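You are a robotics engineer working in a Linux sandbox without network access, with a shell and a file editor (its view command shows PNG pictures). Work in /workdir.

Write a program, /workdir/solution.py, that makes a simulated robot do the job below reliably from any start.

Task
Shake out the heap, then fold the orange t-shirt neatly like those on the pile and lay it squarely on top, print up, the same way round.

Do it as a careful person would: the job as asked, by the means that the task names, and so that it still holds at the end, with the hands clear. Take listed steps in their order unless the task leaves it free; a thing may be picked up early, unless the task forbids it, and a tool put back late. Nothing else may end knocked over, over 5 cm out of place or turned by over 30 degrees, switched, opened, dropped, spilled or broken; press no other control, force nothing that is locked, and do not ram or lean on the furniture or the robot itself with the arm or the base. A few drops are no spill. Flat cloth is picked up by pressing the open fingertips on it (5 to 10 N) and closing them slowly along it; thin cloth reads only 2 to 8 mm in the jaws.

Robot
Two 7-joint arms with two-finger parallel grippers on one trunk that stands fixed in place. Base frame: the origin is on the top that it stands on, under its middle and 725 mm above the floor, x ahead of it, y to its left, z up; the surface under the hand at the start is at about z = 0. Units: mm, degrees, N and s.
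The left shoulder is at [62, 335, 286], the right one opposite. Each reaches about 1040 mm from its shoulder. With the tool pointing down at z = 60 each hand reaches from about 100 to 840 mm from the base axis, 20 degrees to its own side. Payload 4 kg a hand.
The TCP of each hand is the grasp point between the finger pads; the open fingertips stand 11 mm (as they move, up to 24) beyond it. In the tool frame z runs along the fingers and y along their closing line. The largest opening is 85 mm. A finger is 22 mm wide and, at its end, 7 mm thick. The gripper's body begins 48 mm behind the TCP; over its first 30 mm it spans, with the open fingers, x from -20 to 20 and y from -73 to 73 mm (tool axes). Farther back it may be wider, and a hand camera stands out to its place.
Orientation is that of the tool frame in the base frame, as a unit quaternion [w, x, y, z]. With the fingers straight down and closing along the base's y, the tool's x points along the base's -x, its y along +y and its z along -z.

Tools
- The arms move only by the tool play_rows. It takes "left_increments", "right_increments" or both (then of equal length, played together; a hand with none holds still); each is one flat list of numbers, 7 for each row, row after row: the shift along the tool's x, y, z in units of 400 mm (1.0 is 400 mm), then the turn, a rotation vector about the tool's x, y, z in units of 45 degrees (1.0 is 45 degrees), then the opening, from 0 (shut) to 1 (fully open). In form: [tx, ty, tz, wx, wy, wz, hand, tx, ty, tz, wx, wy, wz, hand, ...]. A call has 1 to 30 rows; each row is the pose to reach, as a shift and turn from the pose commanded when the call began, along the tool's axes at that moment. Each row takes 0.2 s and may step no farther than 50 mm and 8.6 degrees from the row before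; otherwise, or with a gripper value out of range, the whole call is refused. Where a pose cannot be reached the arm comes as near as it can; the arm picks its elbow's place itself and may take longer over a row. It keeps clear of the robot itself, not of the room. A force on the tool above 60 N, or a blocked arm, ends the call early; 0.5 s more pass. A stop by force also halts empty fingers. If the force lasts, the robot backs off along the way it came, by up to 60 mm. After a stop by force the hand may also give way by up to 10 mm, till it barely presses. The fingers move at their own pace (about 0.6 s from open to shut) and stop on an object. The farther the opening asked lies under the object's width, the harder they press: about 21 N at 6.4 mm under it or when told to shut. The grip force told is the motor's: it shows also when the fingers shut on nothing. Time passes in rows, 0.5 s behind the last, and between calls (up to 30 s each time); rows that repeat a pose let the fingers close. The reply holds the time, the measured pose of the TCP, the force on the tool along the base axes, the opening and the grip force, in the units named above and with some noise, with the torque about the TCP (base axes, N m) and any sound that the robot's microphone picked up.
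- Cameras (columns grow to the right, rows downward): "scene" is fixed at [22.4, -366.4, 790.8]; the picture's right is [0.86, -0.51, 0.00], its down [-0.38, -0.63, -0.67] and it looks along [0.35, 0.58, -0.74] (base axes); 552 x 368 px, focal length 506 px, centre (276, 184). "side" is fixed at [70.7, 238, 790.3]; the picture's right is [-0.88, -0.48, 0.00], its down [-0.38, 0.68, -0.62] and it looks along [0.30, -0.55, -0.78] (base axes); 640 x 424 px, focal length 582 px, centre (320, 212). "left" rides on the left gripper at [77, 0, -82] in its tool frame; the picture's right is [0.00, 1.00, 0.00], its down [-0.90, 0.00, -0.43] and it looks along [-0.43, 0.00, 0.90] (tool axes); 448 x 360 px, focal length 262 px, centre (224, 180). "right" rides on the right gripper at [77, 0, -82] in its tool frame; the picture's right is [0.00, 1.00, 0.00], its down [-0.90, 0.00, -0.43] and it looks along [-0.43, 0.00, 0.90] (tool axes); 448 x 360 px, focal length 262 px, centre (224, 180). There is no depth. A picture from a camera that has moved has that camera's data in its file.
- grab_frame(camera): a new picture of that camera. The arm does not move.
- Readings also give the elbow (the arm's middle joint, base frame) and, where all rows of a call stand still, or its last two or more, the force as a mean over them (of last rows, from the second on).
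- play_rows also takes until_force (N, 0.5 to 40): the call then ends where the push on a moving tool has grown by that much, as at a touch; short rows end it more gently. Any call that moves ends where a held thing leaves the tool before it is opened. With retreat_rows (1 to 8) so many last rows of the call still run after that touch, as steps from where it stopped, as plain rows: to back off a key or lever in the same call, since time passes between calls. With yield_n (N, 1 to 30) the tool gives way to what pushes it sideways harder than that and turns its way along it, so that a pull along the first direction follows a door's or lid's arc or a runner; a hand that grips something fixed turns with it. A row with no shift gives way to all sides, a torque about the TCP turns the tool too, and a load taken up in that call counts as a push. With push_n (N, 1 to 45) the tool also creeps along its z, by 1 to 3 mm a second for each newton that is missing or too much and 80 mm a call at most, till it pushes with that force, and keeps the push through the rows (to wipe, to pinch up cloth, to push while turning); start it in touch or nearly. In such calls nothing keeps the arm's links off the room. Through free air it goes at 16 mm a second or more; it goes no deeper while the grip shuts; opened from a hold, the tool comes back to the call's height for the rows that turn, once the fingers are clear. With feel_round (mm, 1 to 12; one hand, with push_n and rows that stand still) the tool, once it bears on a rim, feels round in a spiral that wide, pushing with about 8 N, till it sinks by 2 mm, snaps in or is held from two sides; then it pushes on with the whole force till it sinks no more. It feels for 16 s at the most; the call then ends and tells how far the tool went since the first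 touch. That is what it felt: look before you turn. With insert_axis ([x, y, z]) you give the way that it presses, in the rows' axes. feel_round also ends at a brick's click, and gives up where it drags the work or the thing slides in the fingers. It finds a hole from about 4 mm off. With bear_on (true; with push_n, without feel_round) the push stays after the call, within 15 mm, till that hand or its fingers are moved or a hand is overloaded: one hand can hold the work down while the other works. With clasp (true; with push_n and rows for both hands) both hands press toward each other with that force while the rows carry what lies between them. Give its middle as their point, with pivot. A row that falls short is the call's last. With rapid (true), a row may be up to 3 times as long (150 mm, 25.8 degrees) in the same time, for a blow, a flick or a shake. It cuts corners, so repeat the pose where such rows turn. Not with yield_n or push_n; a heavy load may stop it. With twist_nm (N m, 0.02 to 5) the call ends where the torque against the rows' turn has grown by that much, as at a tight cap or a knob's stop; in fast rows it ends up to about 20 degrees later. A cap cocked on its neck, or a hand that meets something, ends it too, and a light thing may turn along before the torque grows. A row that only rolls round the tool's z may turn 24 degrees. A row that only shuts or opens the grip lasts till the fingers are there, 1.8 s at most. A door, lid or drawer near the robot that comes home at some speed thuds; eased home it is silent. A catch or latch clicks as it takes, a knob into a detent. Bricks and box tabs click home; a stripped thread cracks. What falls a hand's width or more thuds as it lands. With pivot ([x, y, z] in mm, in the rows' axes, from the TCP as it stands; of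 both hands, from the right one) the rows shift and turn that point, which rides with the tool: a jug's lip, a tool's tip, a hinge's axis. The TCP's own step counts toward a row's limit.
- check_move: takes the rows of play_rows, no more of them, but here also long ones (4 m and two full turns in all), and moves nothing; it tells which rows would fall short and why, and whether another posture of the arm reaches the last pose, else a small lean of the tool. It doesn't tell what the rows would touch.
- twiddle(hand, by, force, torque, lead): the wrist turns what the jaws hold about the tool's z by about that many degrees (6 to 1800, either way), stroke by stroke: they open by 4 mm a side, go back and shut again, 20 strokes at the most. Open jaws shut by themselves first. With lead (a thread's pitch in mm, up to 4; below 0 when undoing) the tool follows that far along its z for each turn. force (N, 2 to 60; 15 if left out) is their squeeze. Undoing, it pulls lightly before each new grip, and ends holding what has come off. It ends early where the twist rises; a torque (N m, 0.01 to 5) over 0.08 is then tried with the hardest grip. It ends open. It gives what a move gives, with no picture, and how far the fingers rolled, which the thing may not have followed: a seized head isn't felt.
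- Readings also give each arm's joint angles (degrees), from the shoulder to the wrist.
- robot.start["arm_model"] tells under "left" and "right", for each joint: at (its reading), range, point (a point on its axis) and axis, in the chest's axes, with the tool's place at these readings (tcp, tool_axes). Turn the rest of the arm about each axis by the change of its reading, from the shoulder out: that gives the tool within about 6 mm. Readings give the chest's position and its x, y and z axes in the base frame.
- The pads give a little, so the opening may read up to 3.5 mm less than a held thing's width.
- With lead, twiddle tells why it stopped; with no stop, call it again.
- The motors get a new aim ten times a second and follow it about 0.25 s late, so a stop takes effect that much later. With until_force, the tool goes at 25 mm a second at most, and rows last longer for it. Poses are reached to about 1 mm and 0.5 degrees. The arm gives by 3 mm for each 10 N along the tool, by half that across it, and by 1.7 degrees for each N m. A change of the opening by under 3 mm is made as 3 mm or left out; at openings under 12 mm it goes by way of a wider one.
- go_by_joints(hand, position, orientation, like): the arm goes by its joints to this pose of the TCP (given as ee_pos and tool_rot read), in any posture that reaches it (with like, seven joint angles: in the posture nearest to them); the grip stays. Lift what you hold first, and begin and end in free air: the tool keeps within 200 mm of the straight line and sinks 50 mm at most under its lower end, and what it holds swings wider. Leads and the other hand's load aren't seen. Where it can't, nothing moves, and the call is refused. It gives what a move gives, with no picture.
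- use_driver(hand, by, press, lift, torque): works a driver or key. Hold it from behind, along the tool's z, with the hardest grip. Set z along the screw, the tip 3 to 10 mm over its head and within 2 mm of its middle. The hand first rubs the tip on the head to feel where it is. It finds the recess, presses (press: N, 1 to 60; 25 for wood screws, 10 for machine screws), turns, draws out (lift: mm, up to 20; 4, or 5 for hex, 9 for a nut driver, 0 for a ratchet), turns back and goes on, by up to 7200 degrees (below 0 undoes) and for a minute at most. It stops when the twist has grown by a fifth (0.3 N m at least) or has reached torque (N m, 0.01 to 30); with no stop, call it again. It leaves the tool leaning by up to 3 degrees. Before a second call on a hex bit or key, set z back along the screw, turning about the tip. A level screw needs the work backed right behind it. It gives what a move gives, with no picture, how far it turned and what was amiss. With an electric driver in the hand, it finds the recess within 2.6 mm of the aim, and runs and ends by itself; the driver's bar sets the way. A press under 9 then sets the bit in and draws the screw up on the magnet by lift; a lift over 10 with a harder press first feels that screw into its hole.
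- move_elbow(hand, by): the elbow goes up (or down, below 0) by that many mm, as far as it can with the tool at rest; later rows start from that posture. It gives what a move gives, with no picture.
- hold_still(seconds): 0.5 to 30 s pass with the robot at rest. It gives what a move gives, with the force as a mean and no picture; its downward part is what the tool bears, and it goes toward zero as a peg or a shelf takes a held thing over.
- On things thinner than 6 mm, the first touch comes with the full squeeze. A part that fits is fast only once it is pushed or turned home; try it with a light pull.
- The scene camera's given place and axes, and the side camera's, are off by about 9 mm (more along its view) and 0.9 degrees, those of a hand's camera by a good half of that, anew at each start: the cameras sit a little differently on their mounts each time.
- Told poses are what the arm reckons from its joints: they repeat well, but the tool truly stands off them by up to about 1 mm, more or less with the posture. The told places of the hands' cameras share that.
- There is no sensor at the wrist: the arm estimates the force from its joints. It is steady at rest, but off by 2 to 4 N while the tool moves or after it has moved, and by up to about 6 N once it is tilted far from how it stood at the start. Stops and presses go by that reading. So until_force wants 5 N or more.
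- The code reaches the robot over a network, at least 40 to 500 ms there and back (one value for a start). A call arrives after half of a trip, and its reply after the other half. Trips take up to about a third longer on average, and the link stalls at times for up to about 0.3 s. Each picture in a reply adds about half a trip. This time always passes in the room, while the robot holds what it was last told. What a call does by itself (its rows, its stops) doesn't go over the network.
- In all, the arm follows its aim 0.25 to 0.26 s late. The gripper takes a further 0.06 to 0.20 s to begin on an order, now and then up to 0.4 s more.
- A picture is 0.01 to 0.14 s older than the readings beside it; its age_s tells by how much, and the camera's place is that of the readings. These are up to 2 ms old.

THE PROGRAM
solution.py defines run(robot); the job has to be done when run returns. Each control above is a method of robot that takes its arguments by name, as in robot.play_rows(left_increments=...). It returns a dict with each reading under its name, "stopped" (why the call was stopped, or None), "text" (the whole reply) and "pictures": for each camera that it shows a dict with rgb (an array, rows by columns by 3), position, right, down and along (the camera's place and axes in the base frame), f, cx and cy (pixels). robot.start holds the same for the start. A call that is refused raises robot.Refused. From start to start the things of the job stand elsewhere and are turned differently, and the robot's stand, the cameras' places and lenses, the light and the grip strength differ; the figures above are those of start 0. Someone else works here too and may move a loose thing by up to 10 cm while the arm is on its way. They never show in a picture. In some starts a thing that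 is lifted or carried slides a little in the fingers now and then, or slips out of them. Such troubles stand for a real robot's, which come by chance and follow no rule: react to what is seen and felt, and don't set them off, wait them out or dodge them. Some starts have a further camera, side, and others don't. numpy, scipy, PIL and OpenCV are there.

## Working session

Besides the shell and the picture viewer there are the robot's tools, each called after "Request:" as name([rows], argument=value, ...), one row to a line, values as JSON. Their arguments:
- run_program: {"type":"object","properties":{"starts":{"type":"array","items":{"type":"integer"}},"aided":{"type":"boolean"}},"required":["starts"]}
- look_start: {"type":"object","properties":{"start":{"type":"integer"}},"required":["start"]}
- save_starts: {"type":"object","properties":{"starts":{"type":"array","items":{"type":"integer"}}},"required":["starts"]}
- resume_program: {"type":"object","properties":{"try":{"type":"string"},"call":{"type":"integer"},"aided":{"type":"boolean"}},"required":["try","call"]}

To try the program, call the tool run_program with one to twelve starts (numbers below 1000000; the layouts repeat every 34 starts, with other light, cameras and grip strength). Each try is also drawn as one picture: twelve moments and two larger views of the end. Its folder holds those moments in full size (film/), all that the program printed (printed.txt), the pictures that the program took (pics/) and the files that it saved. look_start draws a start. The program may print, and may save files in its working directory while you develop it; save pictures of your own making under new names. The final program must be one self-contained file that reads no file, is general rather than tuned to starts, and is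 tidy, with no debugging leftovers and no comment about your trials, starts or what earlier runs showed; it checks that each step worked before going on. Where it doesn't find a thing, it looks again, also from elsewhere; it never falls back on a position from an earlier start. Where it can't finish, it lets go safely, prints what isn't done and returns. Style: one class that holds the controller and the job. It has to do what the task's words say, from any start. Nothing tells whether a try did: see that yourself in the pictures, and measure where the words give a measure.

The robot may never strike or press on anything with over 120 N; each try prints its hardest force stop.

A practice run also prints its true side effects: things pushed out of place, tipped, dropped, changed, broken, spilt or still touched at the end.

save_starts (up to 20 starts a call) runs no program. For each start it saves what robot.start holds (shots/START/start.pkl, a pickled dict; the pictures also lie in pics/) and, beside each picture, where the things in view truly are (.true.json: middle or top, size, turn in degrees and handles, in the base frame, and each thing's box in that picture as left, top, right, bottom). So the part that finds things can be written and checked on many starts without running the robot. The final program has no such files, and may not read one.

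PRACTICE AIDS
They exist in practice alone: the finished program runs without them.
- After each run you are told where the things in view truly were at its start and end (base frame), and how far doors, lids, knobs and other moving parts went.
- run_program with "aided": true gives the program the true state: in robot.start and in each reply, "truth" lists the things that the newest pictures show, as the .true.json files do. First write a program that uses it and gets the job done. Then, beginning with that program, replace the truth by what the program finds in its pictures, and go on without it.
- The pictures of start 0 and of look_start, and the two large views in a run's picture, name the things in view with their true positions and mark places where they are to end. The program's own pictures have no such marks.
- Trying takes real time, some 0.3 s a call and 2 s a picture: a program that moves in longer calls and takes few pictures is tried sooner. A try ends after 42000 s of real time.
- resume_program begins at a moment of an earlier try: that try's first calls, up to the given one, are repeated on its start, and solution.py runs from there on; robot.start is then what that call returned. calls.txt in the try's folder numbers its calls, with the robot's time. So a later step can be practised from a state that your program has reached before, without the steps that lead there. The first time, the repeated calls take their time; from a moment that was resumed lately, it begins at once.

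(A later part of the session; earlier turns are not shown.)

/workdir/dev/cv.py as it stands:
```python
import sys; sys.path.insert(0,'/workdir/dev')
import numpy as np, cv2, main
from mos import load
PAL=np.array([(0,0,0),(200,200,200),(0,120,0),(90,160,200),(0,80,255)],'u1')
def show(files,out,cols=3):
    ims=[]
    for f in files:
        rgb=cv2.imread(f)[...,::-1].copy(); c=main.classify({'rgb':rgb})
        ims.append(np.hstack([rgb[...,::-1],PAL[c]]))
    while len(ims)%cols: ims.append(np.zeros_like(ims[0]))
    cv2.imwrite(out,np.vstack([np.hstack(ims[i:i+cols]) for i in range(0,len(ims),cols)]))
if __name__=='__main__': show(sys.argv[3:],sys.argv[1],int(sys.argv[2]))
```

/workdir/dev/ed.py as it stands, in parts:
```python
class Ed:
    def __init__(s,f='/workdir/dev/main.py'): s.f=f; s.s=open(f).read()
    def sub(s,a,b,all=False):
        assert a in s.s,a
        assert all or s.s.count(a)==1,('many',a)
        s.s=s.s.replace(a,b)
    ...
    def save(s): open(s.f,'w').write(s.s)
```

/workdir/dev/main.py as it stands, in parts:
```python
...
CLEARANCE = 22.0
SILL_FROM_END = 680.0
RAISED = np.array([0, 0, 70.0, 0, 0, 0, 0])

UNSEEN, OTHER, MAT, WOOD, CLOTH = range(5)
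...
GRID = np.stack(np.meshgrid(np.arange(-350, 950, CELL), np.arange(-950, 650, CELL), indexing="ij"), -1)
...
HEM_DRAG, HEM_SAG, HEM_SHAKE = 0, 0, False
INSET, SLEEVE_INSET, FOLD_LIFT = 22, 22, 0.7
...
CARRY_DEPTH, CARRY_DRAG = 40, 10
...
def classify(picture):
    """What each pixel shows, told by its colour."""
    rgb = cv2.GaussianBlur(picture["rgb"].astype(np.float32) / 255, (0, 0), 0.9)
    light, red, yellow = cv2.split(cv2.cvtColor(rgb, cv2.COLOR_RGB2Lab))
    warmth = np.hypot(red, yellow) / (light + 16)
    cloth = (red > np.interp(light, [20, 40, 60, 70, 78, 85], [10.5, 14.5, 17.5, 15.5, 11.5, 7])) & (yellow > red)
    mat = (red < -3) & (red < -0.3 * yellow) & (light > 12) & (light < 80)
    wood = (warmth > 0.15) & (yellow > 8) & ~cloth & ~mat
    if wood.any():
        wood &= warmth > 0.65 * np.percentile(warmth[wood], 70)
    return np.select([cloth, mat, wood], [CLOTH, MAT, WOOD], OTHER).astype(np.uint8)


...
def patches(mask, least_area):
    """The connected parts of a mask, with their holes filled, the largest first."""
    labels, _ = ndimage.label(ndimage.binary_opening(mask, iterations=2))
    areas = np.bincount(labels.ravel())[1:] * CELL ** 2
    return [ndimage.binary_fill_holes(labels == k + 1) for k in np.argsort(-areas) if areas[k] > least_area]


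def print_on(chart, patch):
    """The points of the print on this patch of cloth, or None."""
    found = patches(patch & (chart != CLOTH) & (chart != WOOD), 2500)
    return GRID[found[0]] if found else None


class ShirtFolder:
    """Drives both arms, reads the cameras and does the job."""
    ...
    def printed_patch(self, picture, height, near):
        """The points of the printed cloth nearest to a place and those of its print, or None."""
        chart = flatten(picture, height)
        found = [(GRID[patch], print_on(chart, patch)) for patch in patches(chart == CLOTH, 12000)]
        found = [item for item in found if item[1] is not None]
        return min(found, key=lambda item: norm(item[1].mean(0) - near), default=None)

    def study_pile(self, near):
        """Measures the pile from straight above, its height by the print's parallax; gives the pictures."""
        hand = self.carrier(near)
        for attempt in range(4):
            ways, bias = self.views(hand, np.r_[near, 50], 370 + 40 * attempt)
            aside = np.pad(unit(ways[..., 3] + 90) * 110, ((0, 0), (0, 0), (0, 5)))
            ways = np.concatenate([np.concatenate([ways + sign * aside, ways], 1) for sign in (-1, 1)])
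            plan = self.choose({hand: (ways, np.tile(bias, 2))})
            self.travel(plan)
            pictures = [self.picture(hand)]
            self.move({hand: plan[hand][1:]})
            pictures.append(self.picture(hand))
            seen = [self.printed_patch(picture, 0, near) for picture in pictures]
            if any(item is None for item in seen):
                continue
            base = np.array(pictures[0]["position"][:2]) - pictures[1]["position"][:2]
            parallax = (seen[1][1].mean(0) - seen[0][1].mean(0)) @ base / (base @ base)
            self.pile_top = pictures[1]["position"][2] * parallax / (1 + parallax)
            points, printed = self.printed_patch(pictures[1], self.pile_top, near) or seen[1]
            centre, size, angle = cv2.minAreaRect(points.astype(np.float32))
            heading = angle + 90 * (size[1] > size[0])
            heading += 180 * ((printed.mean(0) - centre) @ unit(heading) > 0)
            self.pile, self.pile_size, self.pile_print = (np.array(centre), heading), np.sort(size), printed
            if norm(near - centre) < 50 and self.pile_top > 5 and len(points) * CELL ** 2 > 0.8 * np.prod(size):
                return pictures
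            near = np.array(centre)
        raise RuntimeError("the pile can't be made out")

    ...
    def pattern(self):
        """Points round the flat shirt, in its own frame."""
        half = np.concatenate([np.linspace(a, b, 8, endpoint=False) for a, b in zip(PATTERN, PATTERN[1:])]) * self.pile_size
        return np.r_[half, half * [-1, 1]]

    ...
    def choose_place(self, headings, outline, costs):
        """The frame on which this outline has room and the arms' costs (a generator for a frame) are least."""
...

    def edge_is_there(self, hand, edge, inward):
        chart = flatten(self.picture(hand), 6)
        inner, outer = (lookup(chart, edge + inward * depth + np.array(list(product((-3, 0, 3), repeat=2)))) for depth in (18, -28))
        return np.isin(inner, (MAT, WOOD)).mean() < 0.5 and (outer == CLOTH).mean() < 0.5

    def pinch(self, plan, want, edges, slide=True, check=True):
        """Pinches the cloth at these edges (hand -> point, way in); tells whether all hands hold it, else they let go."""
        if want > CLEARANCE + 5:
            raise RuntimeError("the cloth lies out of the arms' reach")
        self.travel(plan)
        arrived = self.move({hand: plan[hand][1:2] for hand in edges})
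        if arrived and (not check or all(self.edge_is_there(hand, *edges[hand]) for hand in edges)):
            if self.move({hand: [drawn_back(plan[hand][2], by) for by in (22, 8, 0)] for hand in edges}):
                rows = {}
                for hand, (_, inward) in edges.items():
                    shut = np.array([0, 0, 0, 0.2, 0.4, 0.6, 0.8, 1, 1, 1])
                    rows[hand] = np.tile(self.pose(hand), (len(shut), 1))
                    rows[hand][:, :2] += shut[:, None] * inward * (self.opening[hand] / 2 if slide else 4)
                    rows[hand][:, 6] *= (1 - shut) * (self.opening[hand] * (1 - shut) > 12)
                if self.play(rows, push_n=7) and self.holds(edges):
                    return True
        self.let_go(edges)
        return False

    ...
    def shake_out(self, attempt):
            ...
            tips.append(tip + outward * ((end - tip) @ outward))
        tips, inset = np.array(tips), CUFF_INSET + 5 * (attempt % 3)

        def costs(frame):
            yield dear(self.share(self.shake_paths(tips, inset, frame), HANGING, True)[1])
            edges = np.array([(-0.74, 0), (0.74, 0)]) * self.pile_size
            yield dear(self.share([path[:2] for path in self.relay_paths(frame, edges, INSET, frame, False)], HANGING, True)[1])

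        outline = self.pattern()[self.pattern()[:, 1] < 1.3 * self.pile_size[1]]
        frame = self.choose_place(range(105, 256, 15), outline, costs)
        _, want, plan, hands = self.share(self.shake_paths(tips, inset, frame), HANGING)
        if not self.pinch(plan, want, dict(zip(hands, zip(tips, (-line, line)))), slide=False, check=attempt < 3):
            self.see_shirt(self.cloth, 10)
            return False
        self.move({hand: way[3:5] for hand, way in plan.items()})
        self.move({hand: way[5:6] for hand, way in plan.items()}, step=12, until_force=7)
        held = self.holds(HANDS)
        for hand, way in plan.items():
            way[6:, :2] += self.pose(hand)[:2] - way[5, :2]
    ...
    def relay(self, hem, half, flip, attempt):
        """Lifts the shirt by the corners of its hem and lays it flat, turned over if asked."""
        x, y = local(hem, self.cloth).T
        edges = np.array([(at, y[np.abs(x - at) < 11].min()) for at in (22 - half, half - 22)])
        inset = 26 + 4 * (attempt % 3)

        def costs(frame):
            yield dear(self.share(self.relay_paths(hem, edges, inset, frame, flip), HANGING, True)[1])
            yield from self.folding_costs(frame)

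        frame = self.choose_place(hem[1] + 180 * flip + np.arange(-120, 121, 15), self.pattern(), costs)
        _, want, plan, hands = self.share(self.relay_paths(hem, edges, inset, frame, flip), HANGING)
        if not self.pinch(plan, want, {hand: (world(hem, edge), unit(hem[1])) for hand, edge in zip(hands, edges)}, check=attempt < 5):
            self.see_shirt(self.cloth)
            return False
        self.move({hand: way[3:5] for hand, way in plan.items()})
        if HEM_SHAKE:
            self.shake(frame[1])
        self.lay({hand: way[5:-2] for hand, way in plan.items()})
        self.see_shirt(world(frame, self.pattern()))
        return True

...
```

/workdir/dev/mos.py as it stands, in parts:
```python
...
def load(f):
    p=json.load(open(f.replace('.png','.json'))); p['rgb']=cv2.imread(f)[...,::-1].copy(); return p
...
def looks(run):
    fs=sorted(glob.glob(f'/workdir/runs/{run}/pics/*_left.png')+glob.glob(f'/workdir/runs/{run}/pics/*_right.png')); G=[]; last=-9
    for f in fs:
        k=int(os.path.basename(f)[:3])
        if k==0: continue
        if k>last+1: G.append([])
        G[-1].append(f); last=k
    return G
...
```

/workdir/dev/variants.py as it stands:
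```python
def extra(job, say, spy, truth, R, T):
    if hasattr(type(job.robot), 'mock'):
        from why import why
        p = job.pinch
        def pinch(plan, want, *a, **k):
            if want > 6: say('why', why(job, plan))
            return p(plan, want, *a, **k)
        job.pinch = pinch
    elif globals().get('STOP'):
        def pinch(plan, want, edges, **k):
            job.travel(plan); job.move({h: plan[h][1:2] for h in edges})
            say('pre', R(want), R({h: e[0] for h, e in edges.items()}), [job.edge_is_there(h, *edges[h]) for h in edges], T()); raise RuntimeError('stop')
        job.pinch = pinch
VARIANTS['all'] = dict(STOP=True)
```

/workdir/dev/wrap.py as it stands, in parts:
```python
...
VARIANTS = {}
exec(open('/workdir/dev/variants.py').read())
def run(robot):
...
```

View /tmp/t.png

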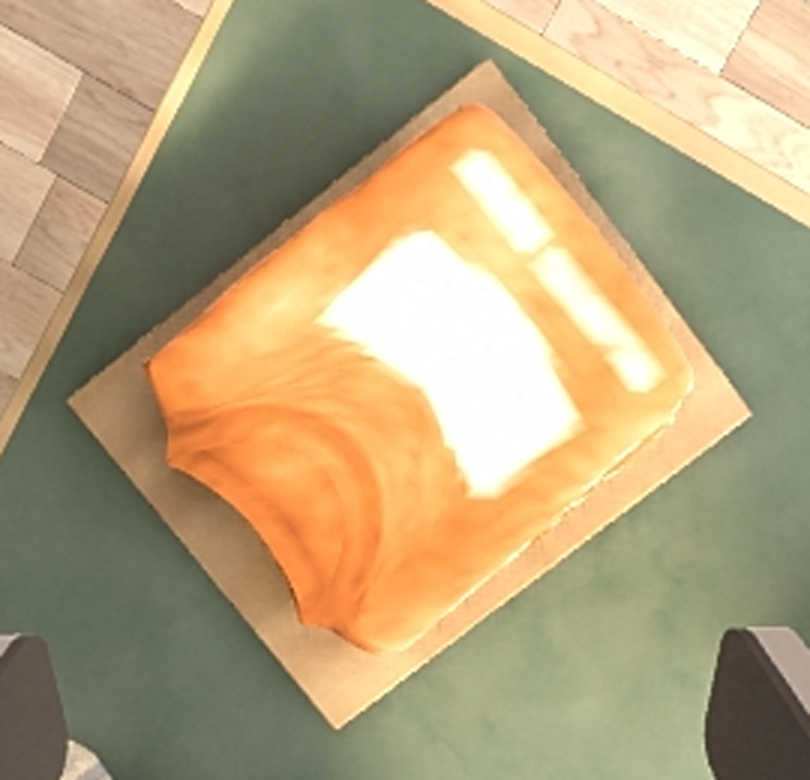

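```bash
cd /workdir; cat dev/ed.py; echo '{"23":[[-75,-529],1],"21":[[-87,-649],16]}' > dev/piles.json
python3 - <<'EOF'
import sys; sys.path.insert(0,'/workdir/dev')
from ed import Ed
e=Ed('/workdir/dev/main.py')
e.sub('''    mat = (red < -3)''','''    if (cloth & (red > 20)).any():
        # Where sunlight saturates the red channel, only the other two tell the cloth from wood.
        spread = rgb[..., 1] - rgb[..., 2]
        glaring = spread > max(0.87 * np.percentile(spread[cloth & (red > 20)], 90), 0.24)
        cloth = np.where((rgb[..., 0] > 0.95) & (light > 78), glaring, cloth)
    mat = (red < -3)''')
e.sub('''        found = [(GRID[patch], print_on(chart, patch)) for patch in patches(chart == CLOTH, 12000)]
''','''        cloth = ndimage.binary_closing(chart == CLOTH, iterations=2)
        found = [(GRID[patch], print_on(chart, patch)) for patch in patches(cloth, 12000)]
''')
e.sub("(np.array(centre), heading), np.sort(size), printed","(np.array(centre), heading), np.sort(size) + PILE_RIM, printed")
e.sub("SILL_FROM_END = 680.0\n","SILL_FROM_END = 680.0\nPILE_RIM = 10.0\n")
e.save()
EOF
ls runs/008_start32/pics | grep png | tail -4
python3 dev/cv.py /tmp/t.jpg 2 runs/008_start9/pics/0{05,11,24}_right.png $(ls runs/008_start32/pics/*_left.png | tail -1)
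cat > /tmp/a.py <<'EOF'
import sys; sys.path.insert(0,'/workdir/dev')
import numpy as np, cv2, main, glob
from mos import load
J=main.ShirtFolder.__new__(main.ShirtFolder)
for f in sorted(glob.glob('/workdir/runs/008_start9/pics/0[012]*_right.png'))[1:]:
    p=load(f); p={k:np.array(v) if isinstance(v,list) else v for k,v in p.items()}
    r=J.printed_patch(p,46,np.array([325,-566]))
    print(f[-14:], r and (np.round(np.hstack(cv2.minAreaRect(r[0].astype('f4')))), r[1].mean(0).round(), len(r[1])*6.25))
EOF
python3 /tmp/a.py
```

```text
class Ed:
    def __init__(s,f='/workdir/dev/main.py'): s.f=f; s.s=open(f).read()
    def sub(s,a,b,all=False):
        assert a in s.s,a
        assert all or s.s.count(a)==1,('many',a)
        s.s=s.s.replace(a,b)
    def block(s,start,end,new):
        i=s.s.index(start); j=s.s.index(end,i); s.s=s.s[:i]+new+s.s[j:]
    def save(s): open(s.f,'w').write(s.s)
016_left.png
018_right.png
025_left.png
026_right.png
/005_right.png (array([ 330., -567.,  226.,  192.,   23.]), array([ 307., -583.]), 6550.0)
/009_right.png (array([ 326., -566.,  225.,  190.,   22.]), array([ 299., -581.]), 6725.0)
/011_right.png (array([ 326., -572.,  228.,  185.,   24.]), array([ 302., -582.]), 6831.25)
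/013_right.png (array([ 327., -569.,  227.,  186.,   22.]), array([ 300., -581.]), 6793.75)
/015_right.png (array([ 326., -572.,  228.,  185.,   24.]), array([ 302., -581.]), 6825.0)
/018_right.png (array([ 329., -569.,  227.,  186.,   23.]), array([ 300., -581.]), 6812.5)
/020_right.png (array([ 324., -565.,  230.,  197.,   23.]), array([ 302., -581.]), 6556.25)
/022_right.png (array([ 326., -567.,  229.,  192.,   22.]), array([ 300., -581.]), 6631.25)
/024_right.png (array([ 324., -566.,  228.,  197.,   23.]), array([ 302., -581.]), 6381.25)
```

View /tmp/t.jpg

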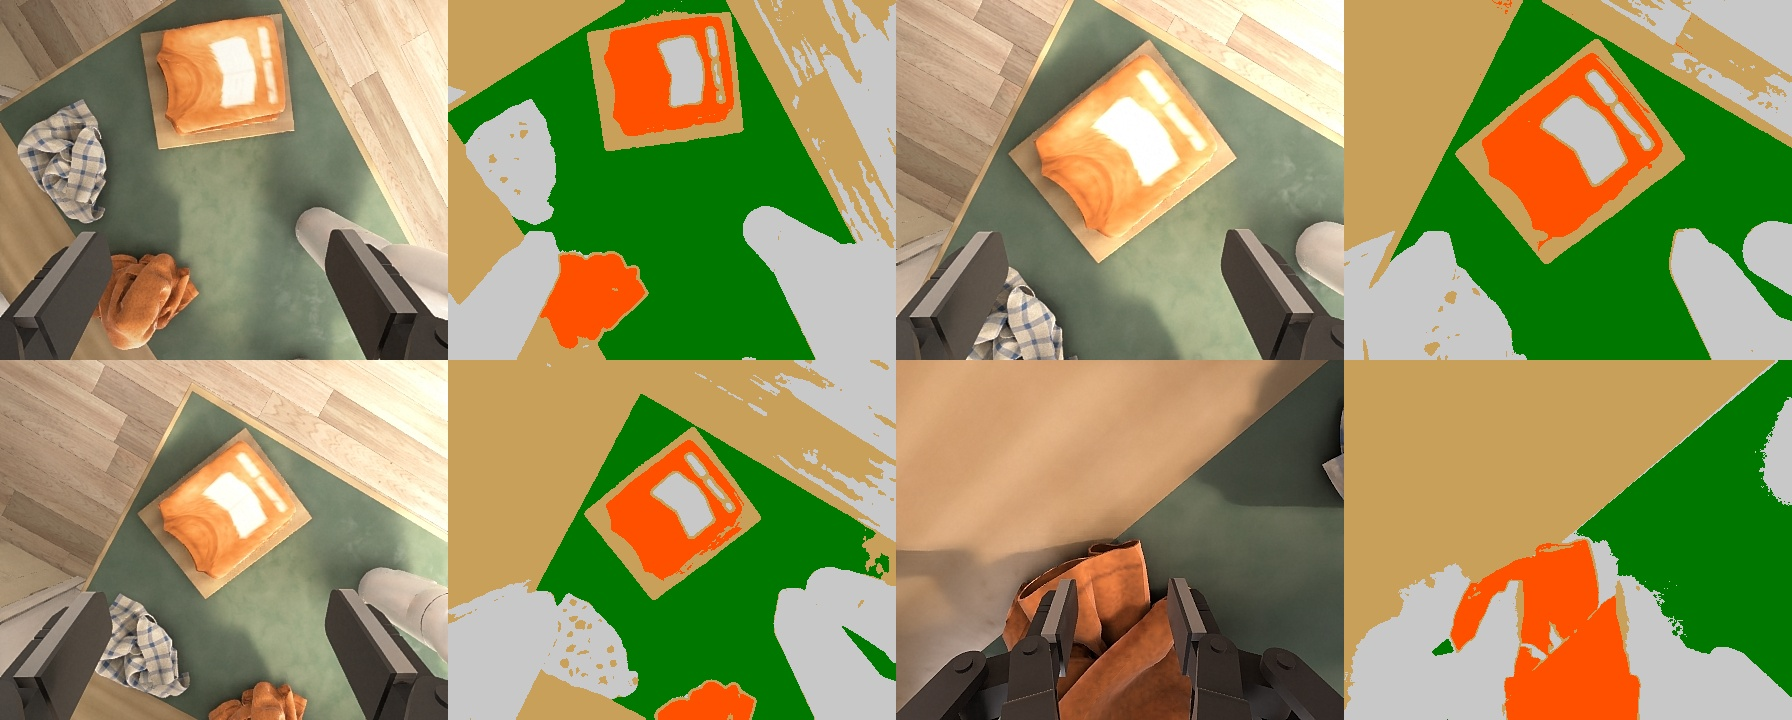

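```bash
cd /workdir; python3 - <<'EOF'
import sys; sys.path.insert(0,'/workdir/dev')
from mos import looks
for r in ('007_start72','007_start6','007_start51','007_start85','007_start119'): print(r,[[f[-14:-4].strip('/') for f in g] for g in looks(r)])
EOF
python3 dev/mos.py /tmp/t.jpg 5 330 -30 135 560 620 1.5 6 007s72:0,1,2,3,4 007s6:0,1,2,3,4 007s85:0,1,2,3,4; cut -c1-200 runs/007_start72/log.txt | head -30
```

```text
007_start72 [['s/017_left', '018_right'], ['s/033_left', '034_right'], ['s/049_left', '050_right'], ['s/062_left', '063_right'], ['s/077_left', '078_right'], ['093_right']]
007_start6 [['s/015_left', '016_right'], ['s/031_left', '032_right'], ['s/046_left', '047_right'], ['s/062_left', '063_right'], ['s/078_left', '079_right'], ['092_right']]
007_start51 [['s/019_left', '020_right'], ['s/034_left', '035_right'], ['s/050_left', '051_right'], ['s/064_left', '065_right'], ['s/077_left'], ['079_right'], ['092_right']]
007_start85 [['s/017_left', '018_right'], ['s/032_left', '033_right'], ['s/048_left', '049_right'], ['s/061_left', '062_right'], ['s/075_left', '076_right'], ['089_right']]
007_start119 [['s/017_left', '018_right'], ['s/033_left', '034_right'], ['s/048_left', '049_right'], ['s/063_left', '064_right'], ['s/076_left', '077_right'], ['090_right']]cut: runs/007_start72/log.txt: No such file or directory
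```

View /tmp/t.jpg

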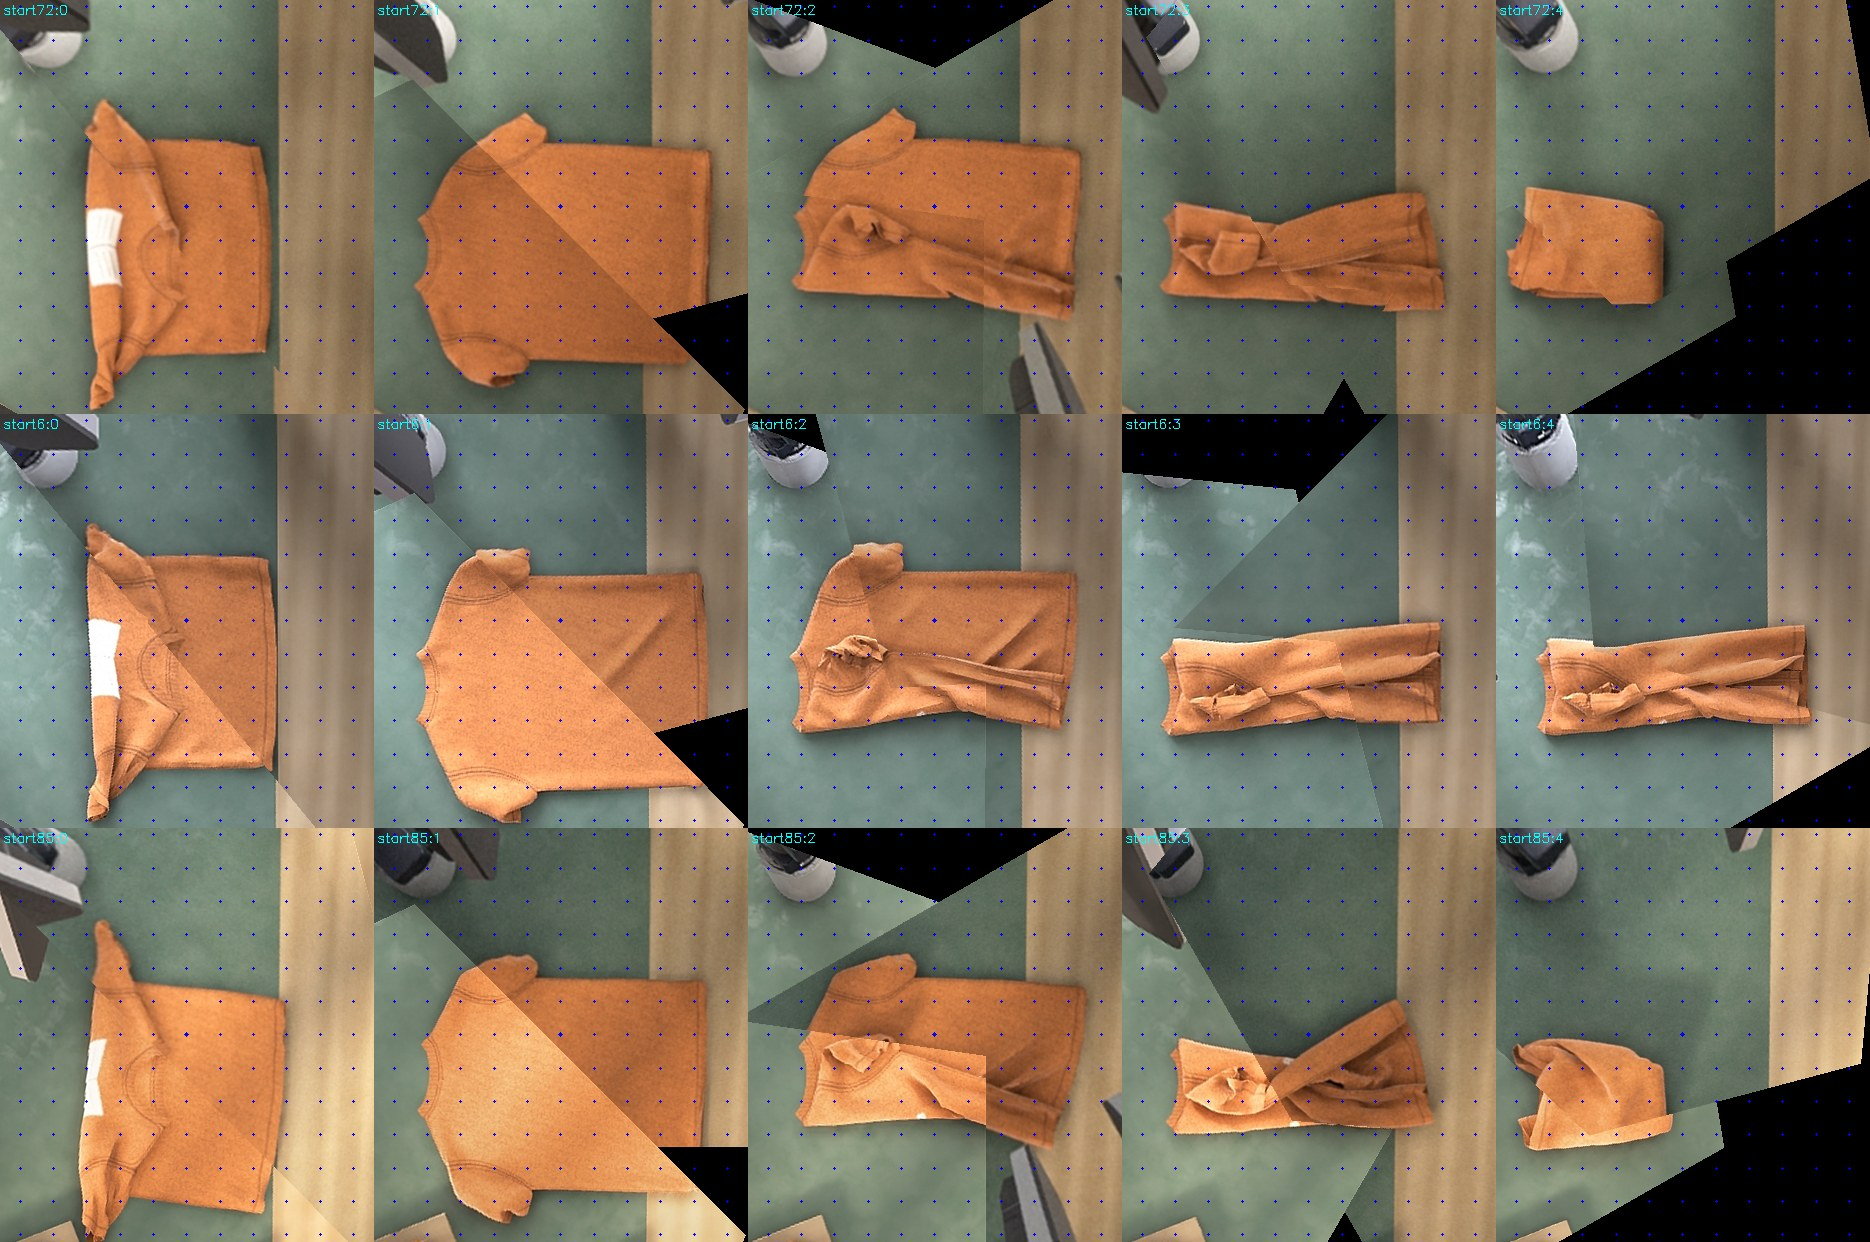

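```bash
cd /workdir; python3 dev/mos.py /tmp/a.jpg 6 270 -130 135 260 200 0.85 10 007s72:1 007s6:1 007s85:1 007s51:1 007s119:1 007s4:1; python3 dev/mos.py /tmp/b.jpg 6 390 -250 135 260 200 0.85 10 007s72:1 007s6:1 007s85:1 007s51:1 007s119:1 007s4:1;python3 dev/mos.py /tmp/a.jpg 6 160 -30 135 260 200 0.85 10 007s72:1 007s6:1 007s85:1 007s51:1 007s119:1 007s4:1; python3 -c "
import cv2,numpy as np
cv2.imwrite('/tmp/t.jpg',np.vstack([cv2.imread('/tmp/a.jpg'),cv2.imread('/tmp/b.jpg')]))"; for s in 72 6 85; do cut -c1-330 runs/007_start$s/printed.txt | grep -i own | head -3; done; ls runs/007_start72/film
```

```text
   truth {'own_corners': [[414.0, -206.0, 1.0], [461.0, -151.0, 1.0], [572.0, -188.0, 1.0], [376.0, -130.0, 1.0]], 'neck': [546.0, -108.0, 5.0], 'lies_open': 0.2, 'top_z': 111.0}
   truth {'own_corners': [[353.0, 98.0, 10.0], [565.0, -104.0, 2.0], [444.0, -341.0, 15.0], [148.0, -22.0, 19.0]], 'neck': [379.0, -101.0, 7.0], 'lies_open': 0.61, 'top_z': 33.0}
   truth {'own_corners': [[426.0, 181.0, 2.0], [632.0, -44.0, 10.0], [438.0, -263.0, 10.0], [236.0, -14.0, 9.0]], 'neck': [234.0, -215.0, 2.0], 'lies_open': 0.91, 'top_z': 34.0}
   truth {'own_corners': [[396.0, -207.0, 1.0], [461.0, -172.0, 1.0], [550.0, -247.0, 1.0], [389.0, -122.0, 1.0]], 'neck': [554.0, -164.0, 5.0], 'lies_open': 0.21, 'top_z': 111.0}
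   truth {'own_corners': [[348.0, 123.0, 4.0], [560.0, -90.0, 2.0], [431.0, -335.0, 16.0], [150.0, -35.0, 18.0]], 'neck': [370.0, -94.0, 6.0], 'lies_open': 0.64, 'top_z': 37.0}
   truth {'own_corners': [[429.0, 172.0, 2.0], [649.0, -52.0, 2.0], [471.0, -276.0, 8.0], [211.0, -29.0, 11.0]], 'neck': [255.0, -244.0, 3.0], 'lies_open': 0.93, 'top_z': 36.0}
   truth {'own_corners': [[503.0, -156.0, 1.0], [546.0, -97.0, 1.0], [659.0, -124.0, 1.0], [459.0, -83.0, 1.0]], 'neck': [626.0, -47.0, 5.0], 'lies_open': 0.21, 'top_z': 111.0}
   truth {'own_corners': [[394.0, 109.0, 2.0], [596.0, -135.0, 4.0], [441.0, -342.0, 8.0], [129.0, -21.0, 11.0]], 'neck': [355.0, -110.0, 6.0], 'lies_open': 0.68, 'top_z': 27.0}
   truth {'own_corners': [[427.0, 179.0, 8.0], [644.0, -53.0, 8.0], [443.0, -276.0, 1.0], [230.0, -30.0, 12.0]], 'neck': [235.0, -223.0, 2.0], 'lies_open': 0.93, 'top_z': 32.0}
00_0s.png
01_22s.png
02_42s.png
03_67s.png
04_79s.png
05_97s.png
06_112s.png
07_129s.png
08_146s.png
09_156s.png
10_179s.png
11_197s.png
```

View /tmp/t.jpg

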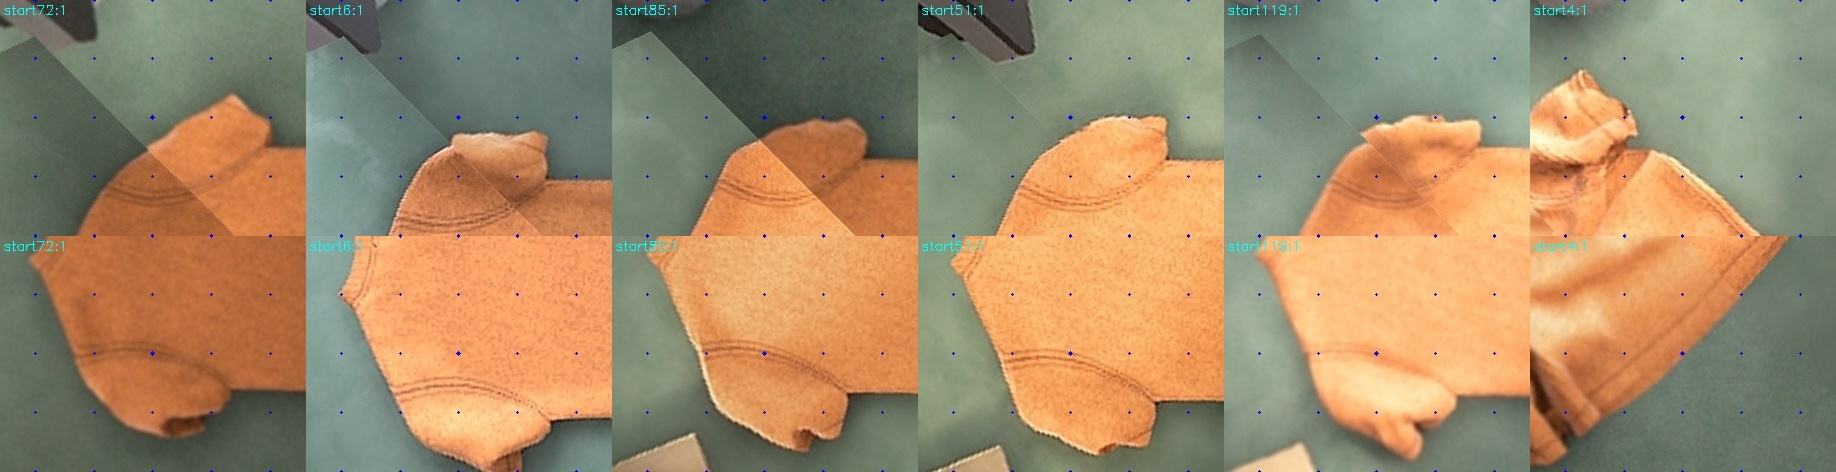

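```bash
cd /workdir; python3 - <<'EOF'
import sys; sys.path.insert(0,'/workdir/dev')
from ed import Ed
e=Ed('/workdir/dev/main.py')
e.sub("PILE_RIM = 10.0","PILE_RIM = 8.0")
e.sub("def edge_is_there(self, hand, edge, inward):","def edge_is_there(self, hand, edge, inward, slack=28):")
e.sub("for depth in (18, -28))","for depth in (18, -slack))")
e.sub("self.edge_is_there(hand, *edges[hand]) for hand in edges","self.edge_is_there(hand, *edges[hand], 28 if slide else 60) for hand in edges")
e.sub("frame = self.choose_place(hem[1] + 180 * flip + np.arange(-120, 121, 15), self.pattern(), costs)",
"""outline = self.pattern()
        outline = np.r_[outline, outline[outline[:, 1] > 1.6 * self.pile_size[1]] + [0, HEM_DRAG]]
        frame = self.choose_place(hem[1] + 180 * flip + np.arange(-120, 121, 15), outline, costs)""")
e.save()
e=Ed('/workdir/dev/variants.py')
e.sub("VARIANTS['all'] = dict(STOP=True)\n","""VARIANTS.update({4: dict(HEM_DRAG=70), 6: dict(HEM_DRAG=120), 8: dict(HEM_SHAKE=True), 9: dict(HEM_DRAG=70, HEM_SHAKE=True, SLEEVE_INSET=14),
  10: dict(SLEEVE_INSET=32), 14: dict(HEM_DRAG=40, FOLD_LIFT=0.9), 19: dict(CARRY_DEPTH=55), 3: dict(HEM_DRAG=120, SLEEVE_INSET=14),
  5: dict(HEM_DRAG=70, FOLD_LIFT=0.55), 32: dict(HEM_DRAG=70, CARRY_DEPTH=30)})
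""")
e.save()
EOF
cat dev/allmock.sh; cat dev/main.py dev/wrap.py > solution.py; time dev/allmock.sh 6 21
```

```text
#!/bin/bash
# runs the mock on the given layouts (default all), two at a time
mkdir -p /tmp/m; L=${@:-$(seq 0 33)}
echo $L | tr ' ' '\n' | OMP_NUM_THREADS=1 OPENBLAS_NUM_THREADS=1 xargs -P2 -I{} sh -c 'python3 /workdir/dev/mock2.py {} > /tmp/m/{}.log 2>&1'
for s in $L; do echo -n "$s: "; grep -E "choose_place|pinch|why|Not done|Error|route|False, " /tmp/m/$s.log | sed -E "s/^\[[^]]*\] //; s/pinch \(True, 'want', ([0-9]+).*/w\1/; s/choose_place \((.*), 'n', .*/(\1)/; s/'//g; s/, /,/g; s/route \((.*)\)/R\1/" | tr '\n' ' '; tail -1 /tmp/m/$s.log | cut -c1-12; done
6: ([400,-45],135,room,88,[0,0]) w0 ([385,-45],np.int64(46),room,46,[0,0,0,5,0]) w0 w0 R[r,l,r],20 w0 w0 w0 [  20 236.0]
21: ([220,-30],195,room,48,[0,0]) w0 ([285,-233],319,room,2,[61,4,2,5,0]) why r:wall4@5/10=12 r:sill2@1/10=15 r:miss13 apart@0.4=13 w10 w0 R[r,lr],8 w0 w0 w0 [ 204 221.3]
real	3m24.577s
user	3m40.893s
sys	0m0.372s
```

```bash
cd /workdir; ls runs | tail -3; cat dev/variants.py | tail -4; cat dev/main.py dev/wrap.py | diff -q - solution.py && echo same; pgrep -af mock2
```

```text
008_start7
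008_start8
008_start9
        job.pinch = pinch
VARIANTS.update({4: dict(HEM_DRAG=70), 6: dict(HEM_DRAG=120), 8: dict(HEM_SHAKE=True), 9: dict(HEM_DRAG=70, HEM_SHAKE=True, SLEEVE_INSET=14),
  10: dict(SLEEVE_INSET=32), 14: dict(HEM_DRAG=40, FOLD_LIFT=0.9), 19: dict(CARRY_DEPTH=55), 3: dict(HEM_DRAG=120, SLEEVE_INSET=14),
  5: dict(HEM_DRAG=70, FOLD_LIFT=0.55), 32: dict(HEM_DRAG=70, CARRY_DEPTH=30)})
same
```

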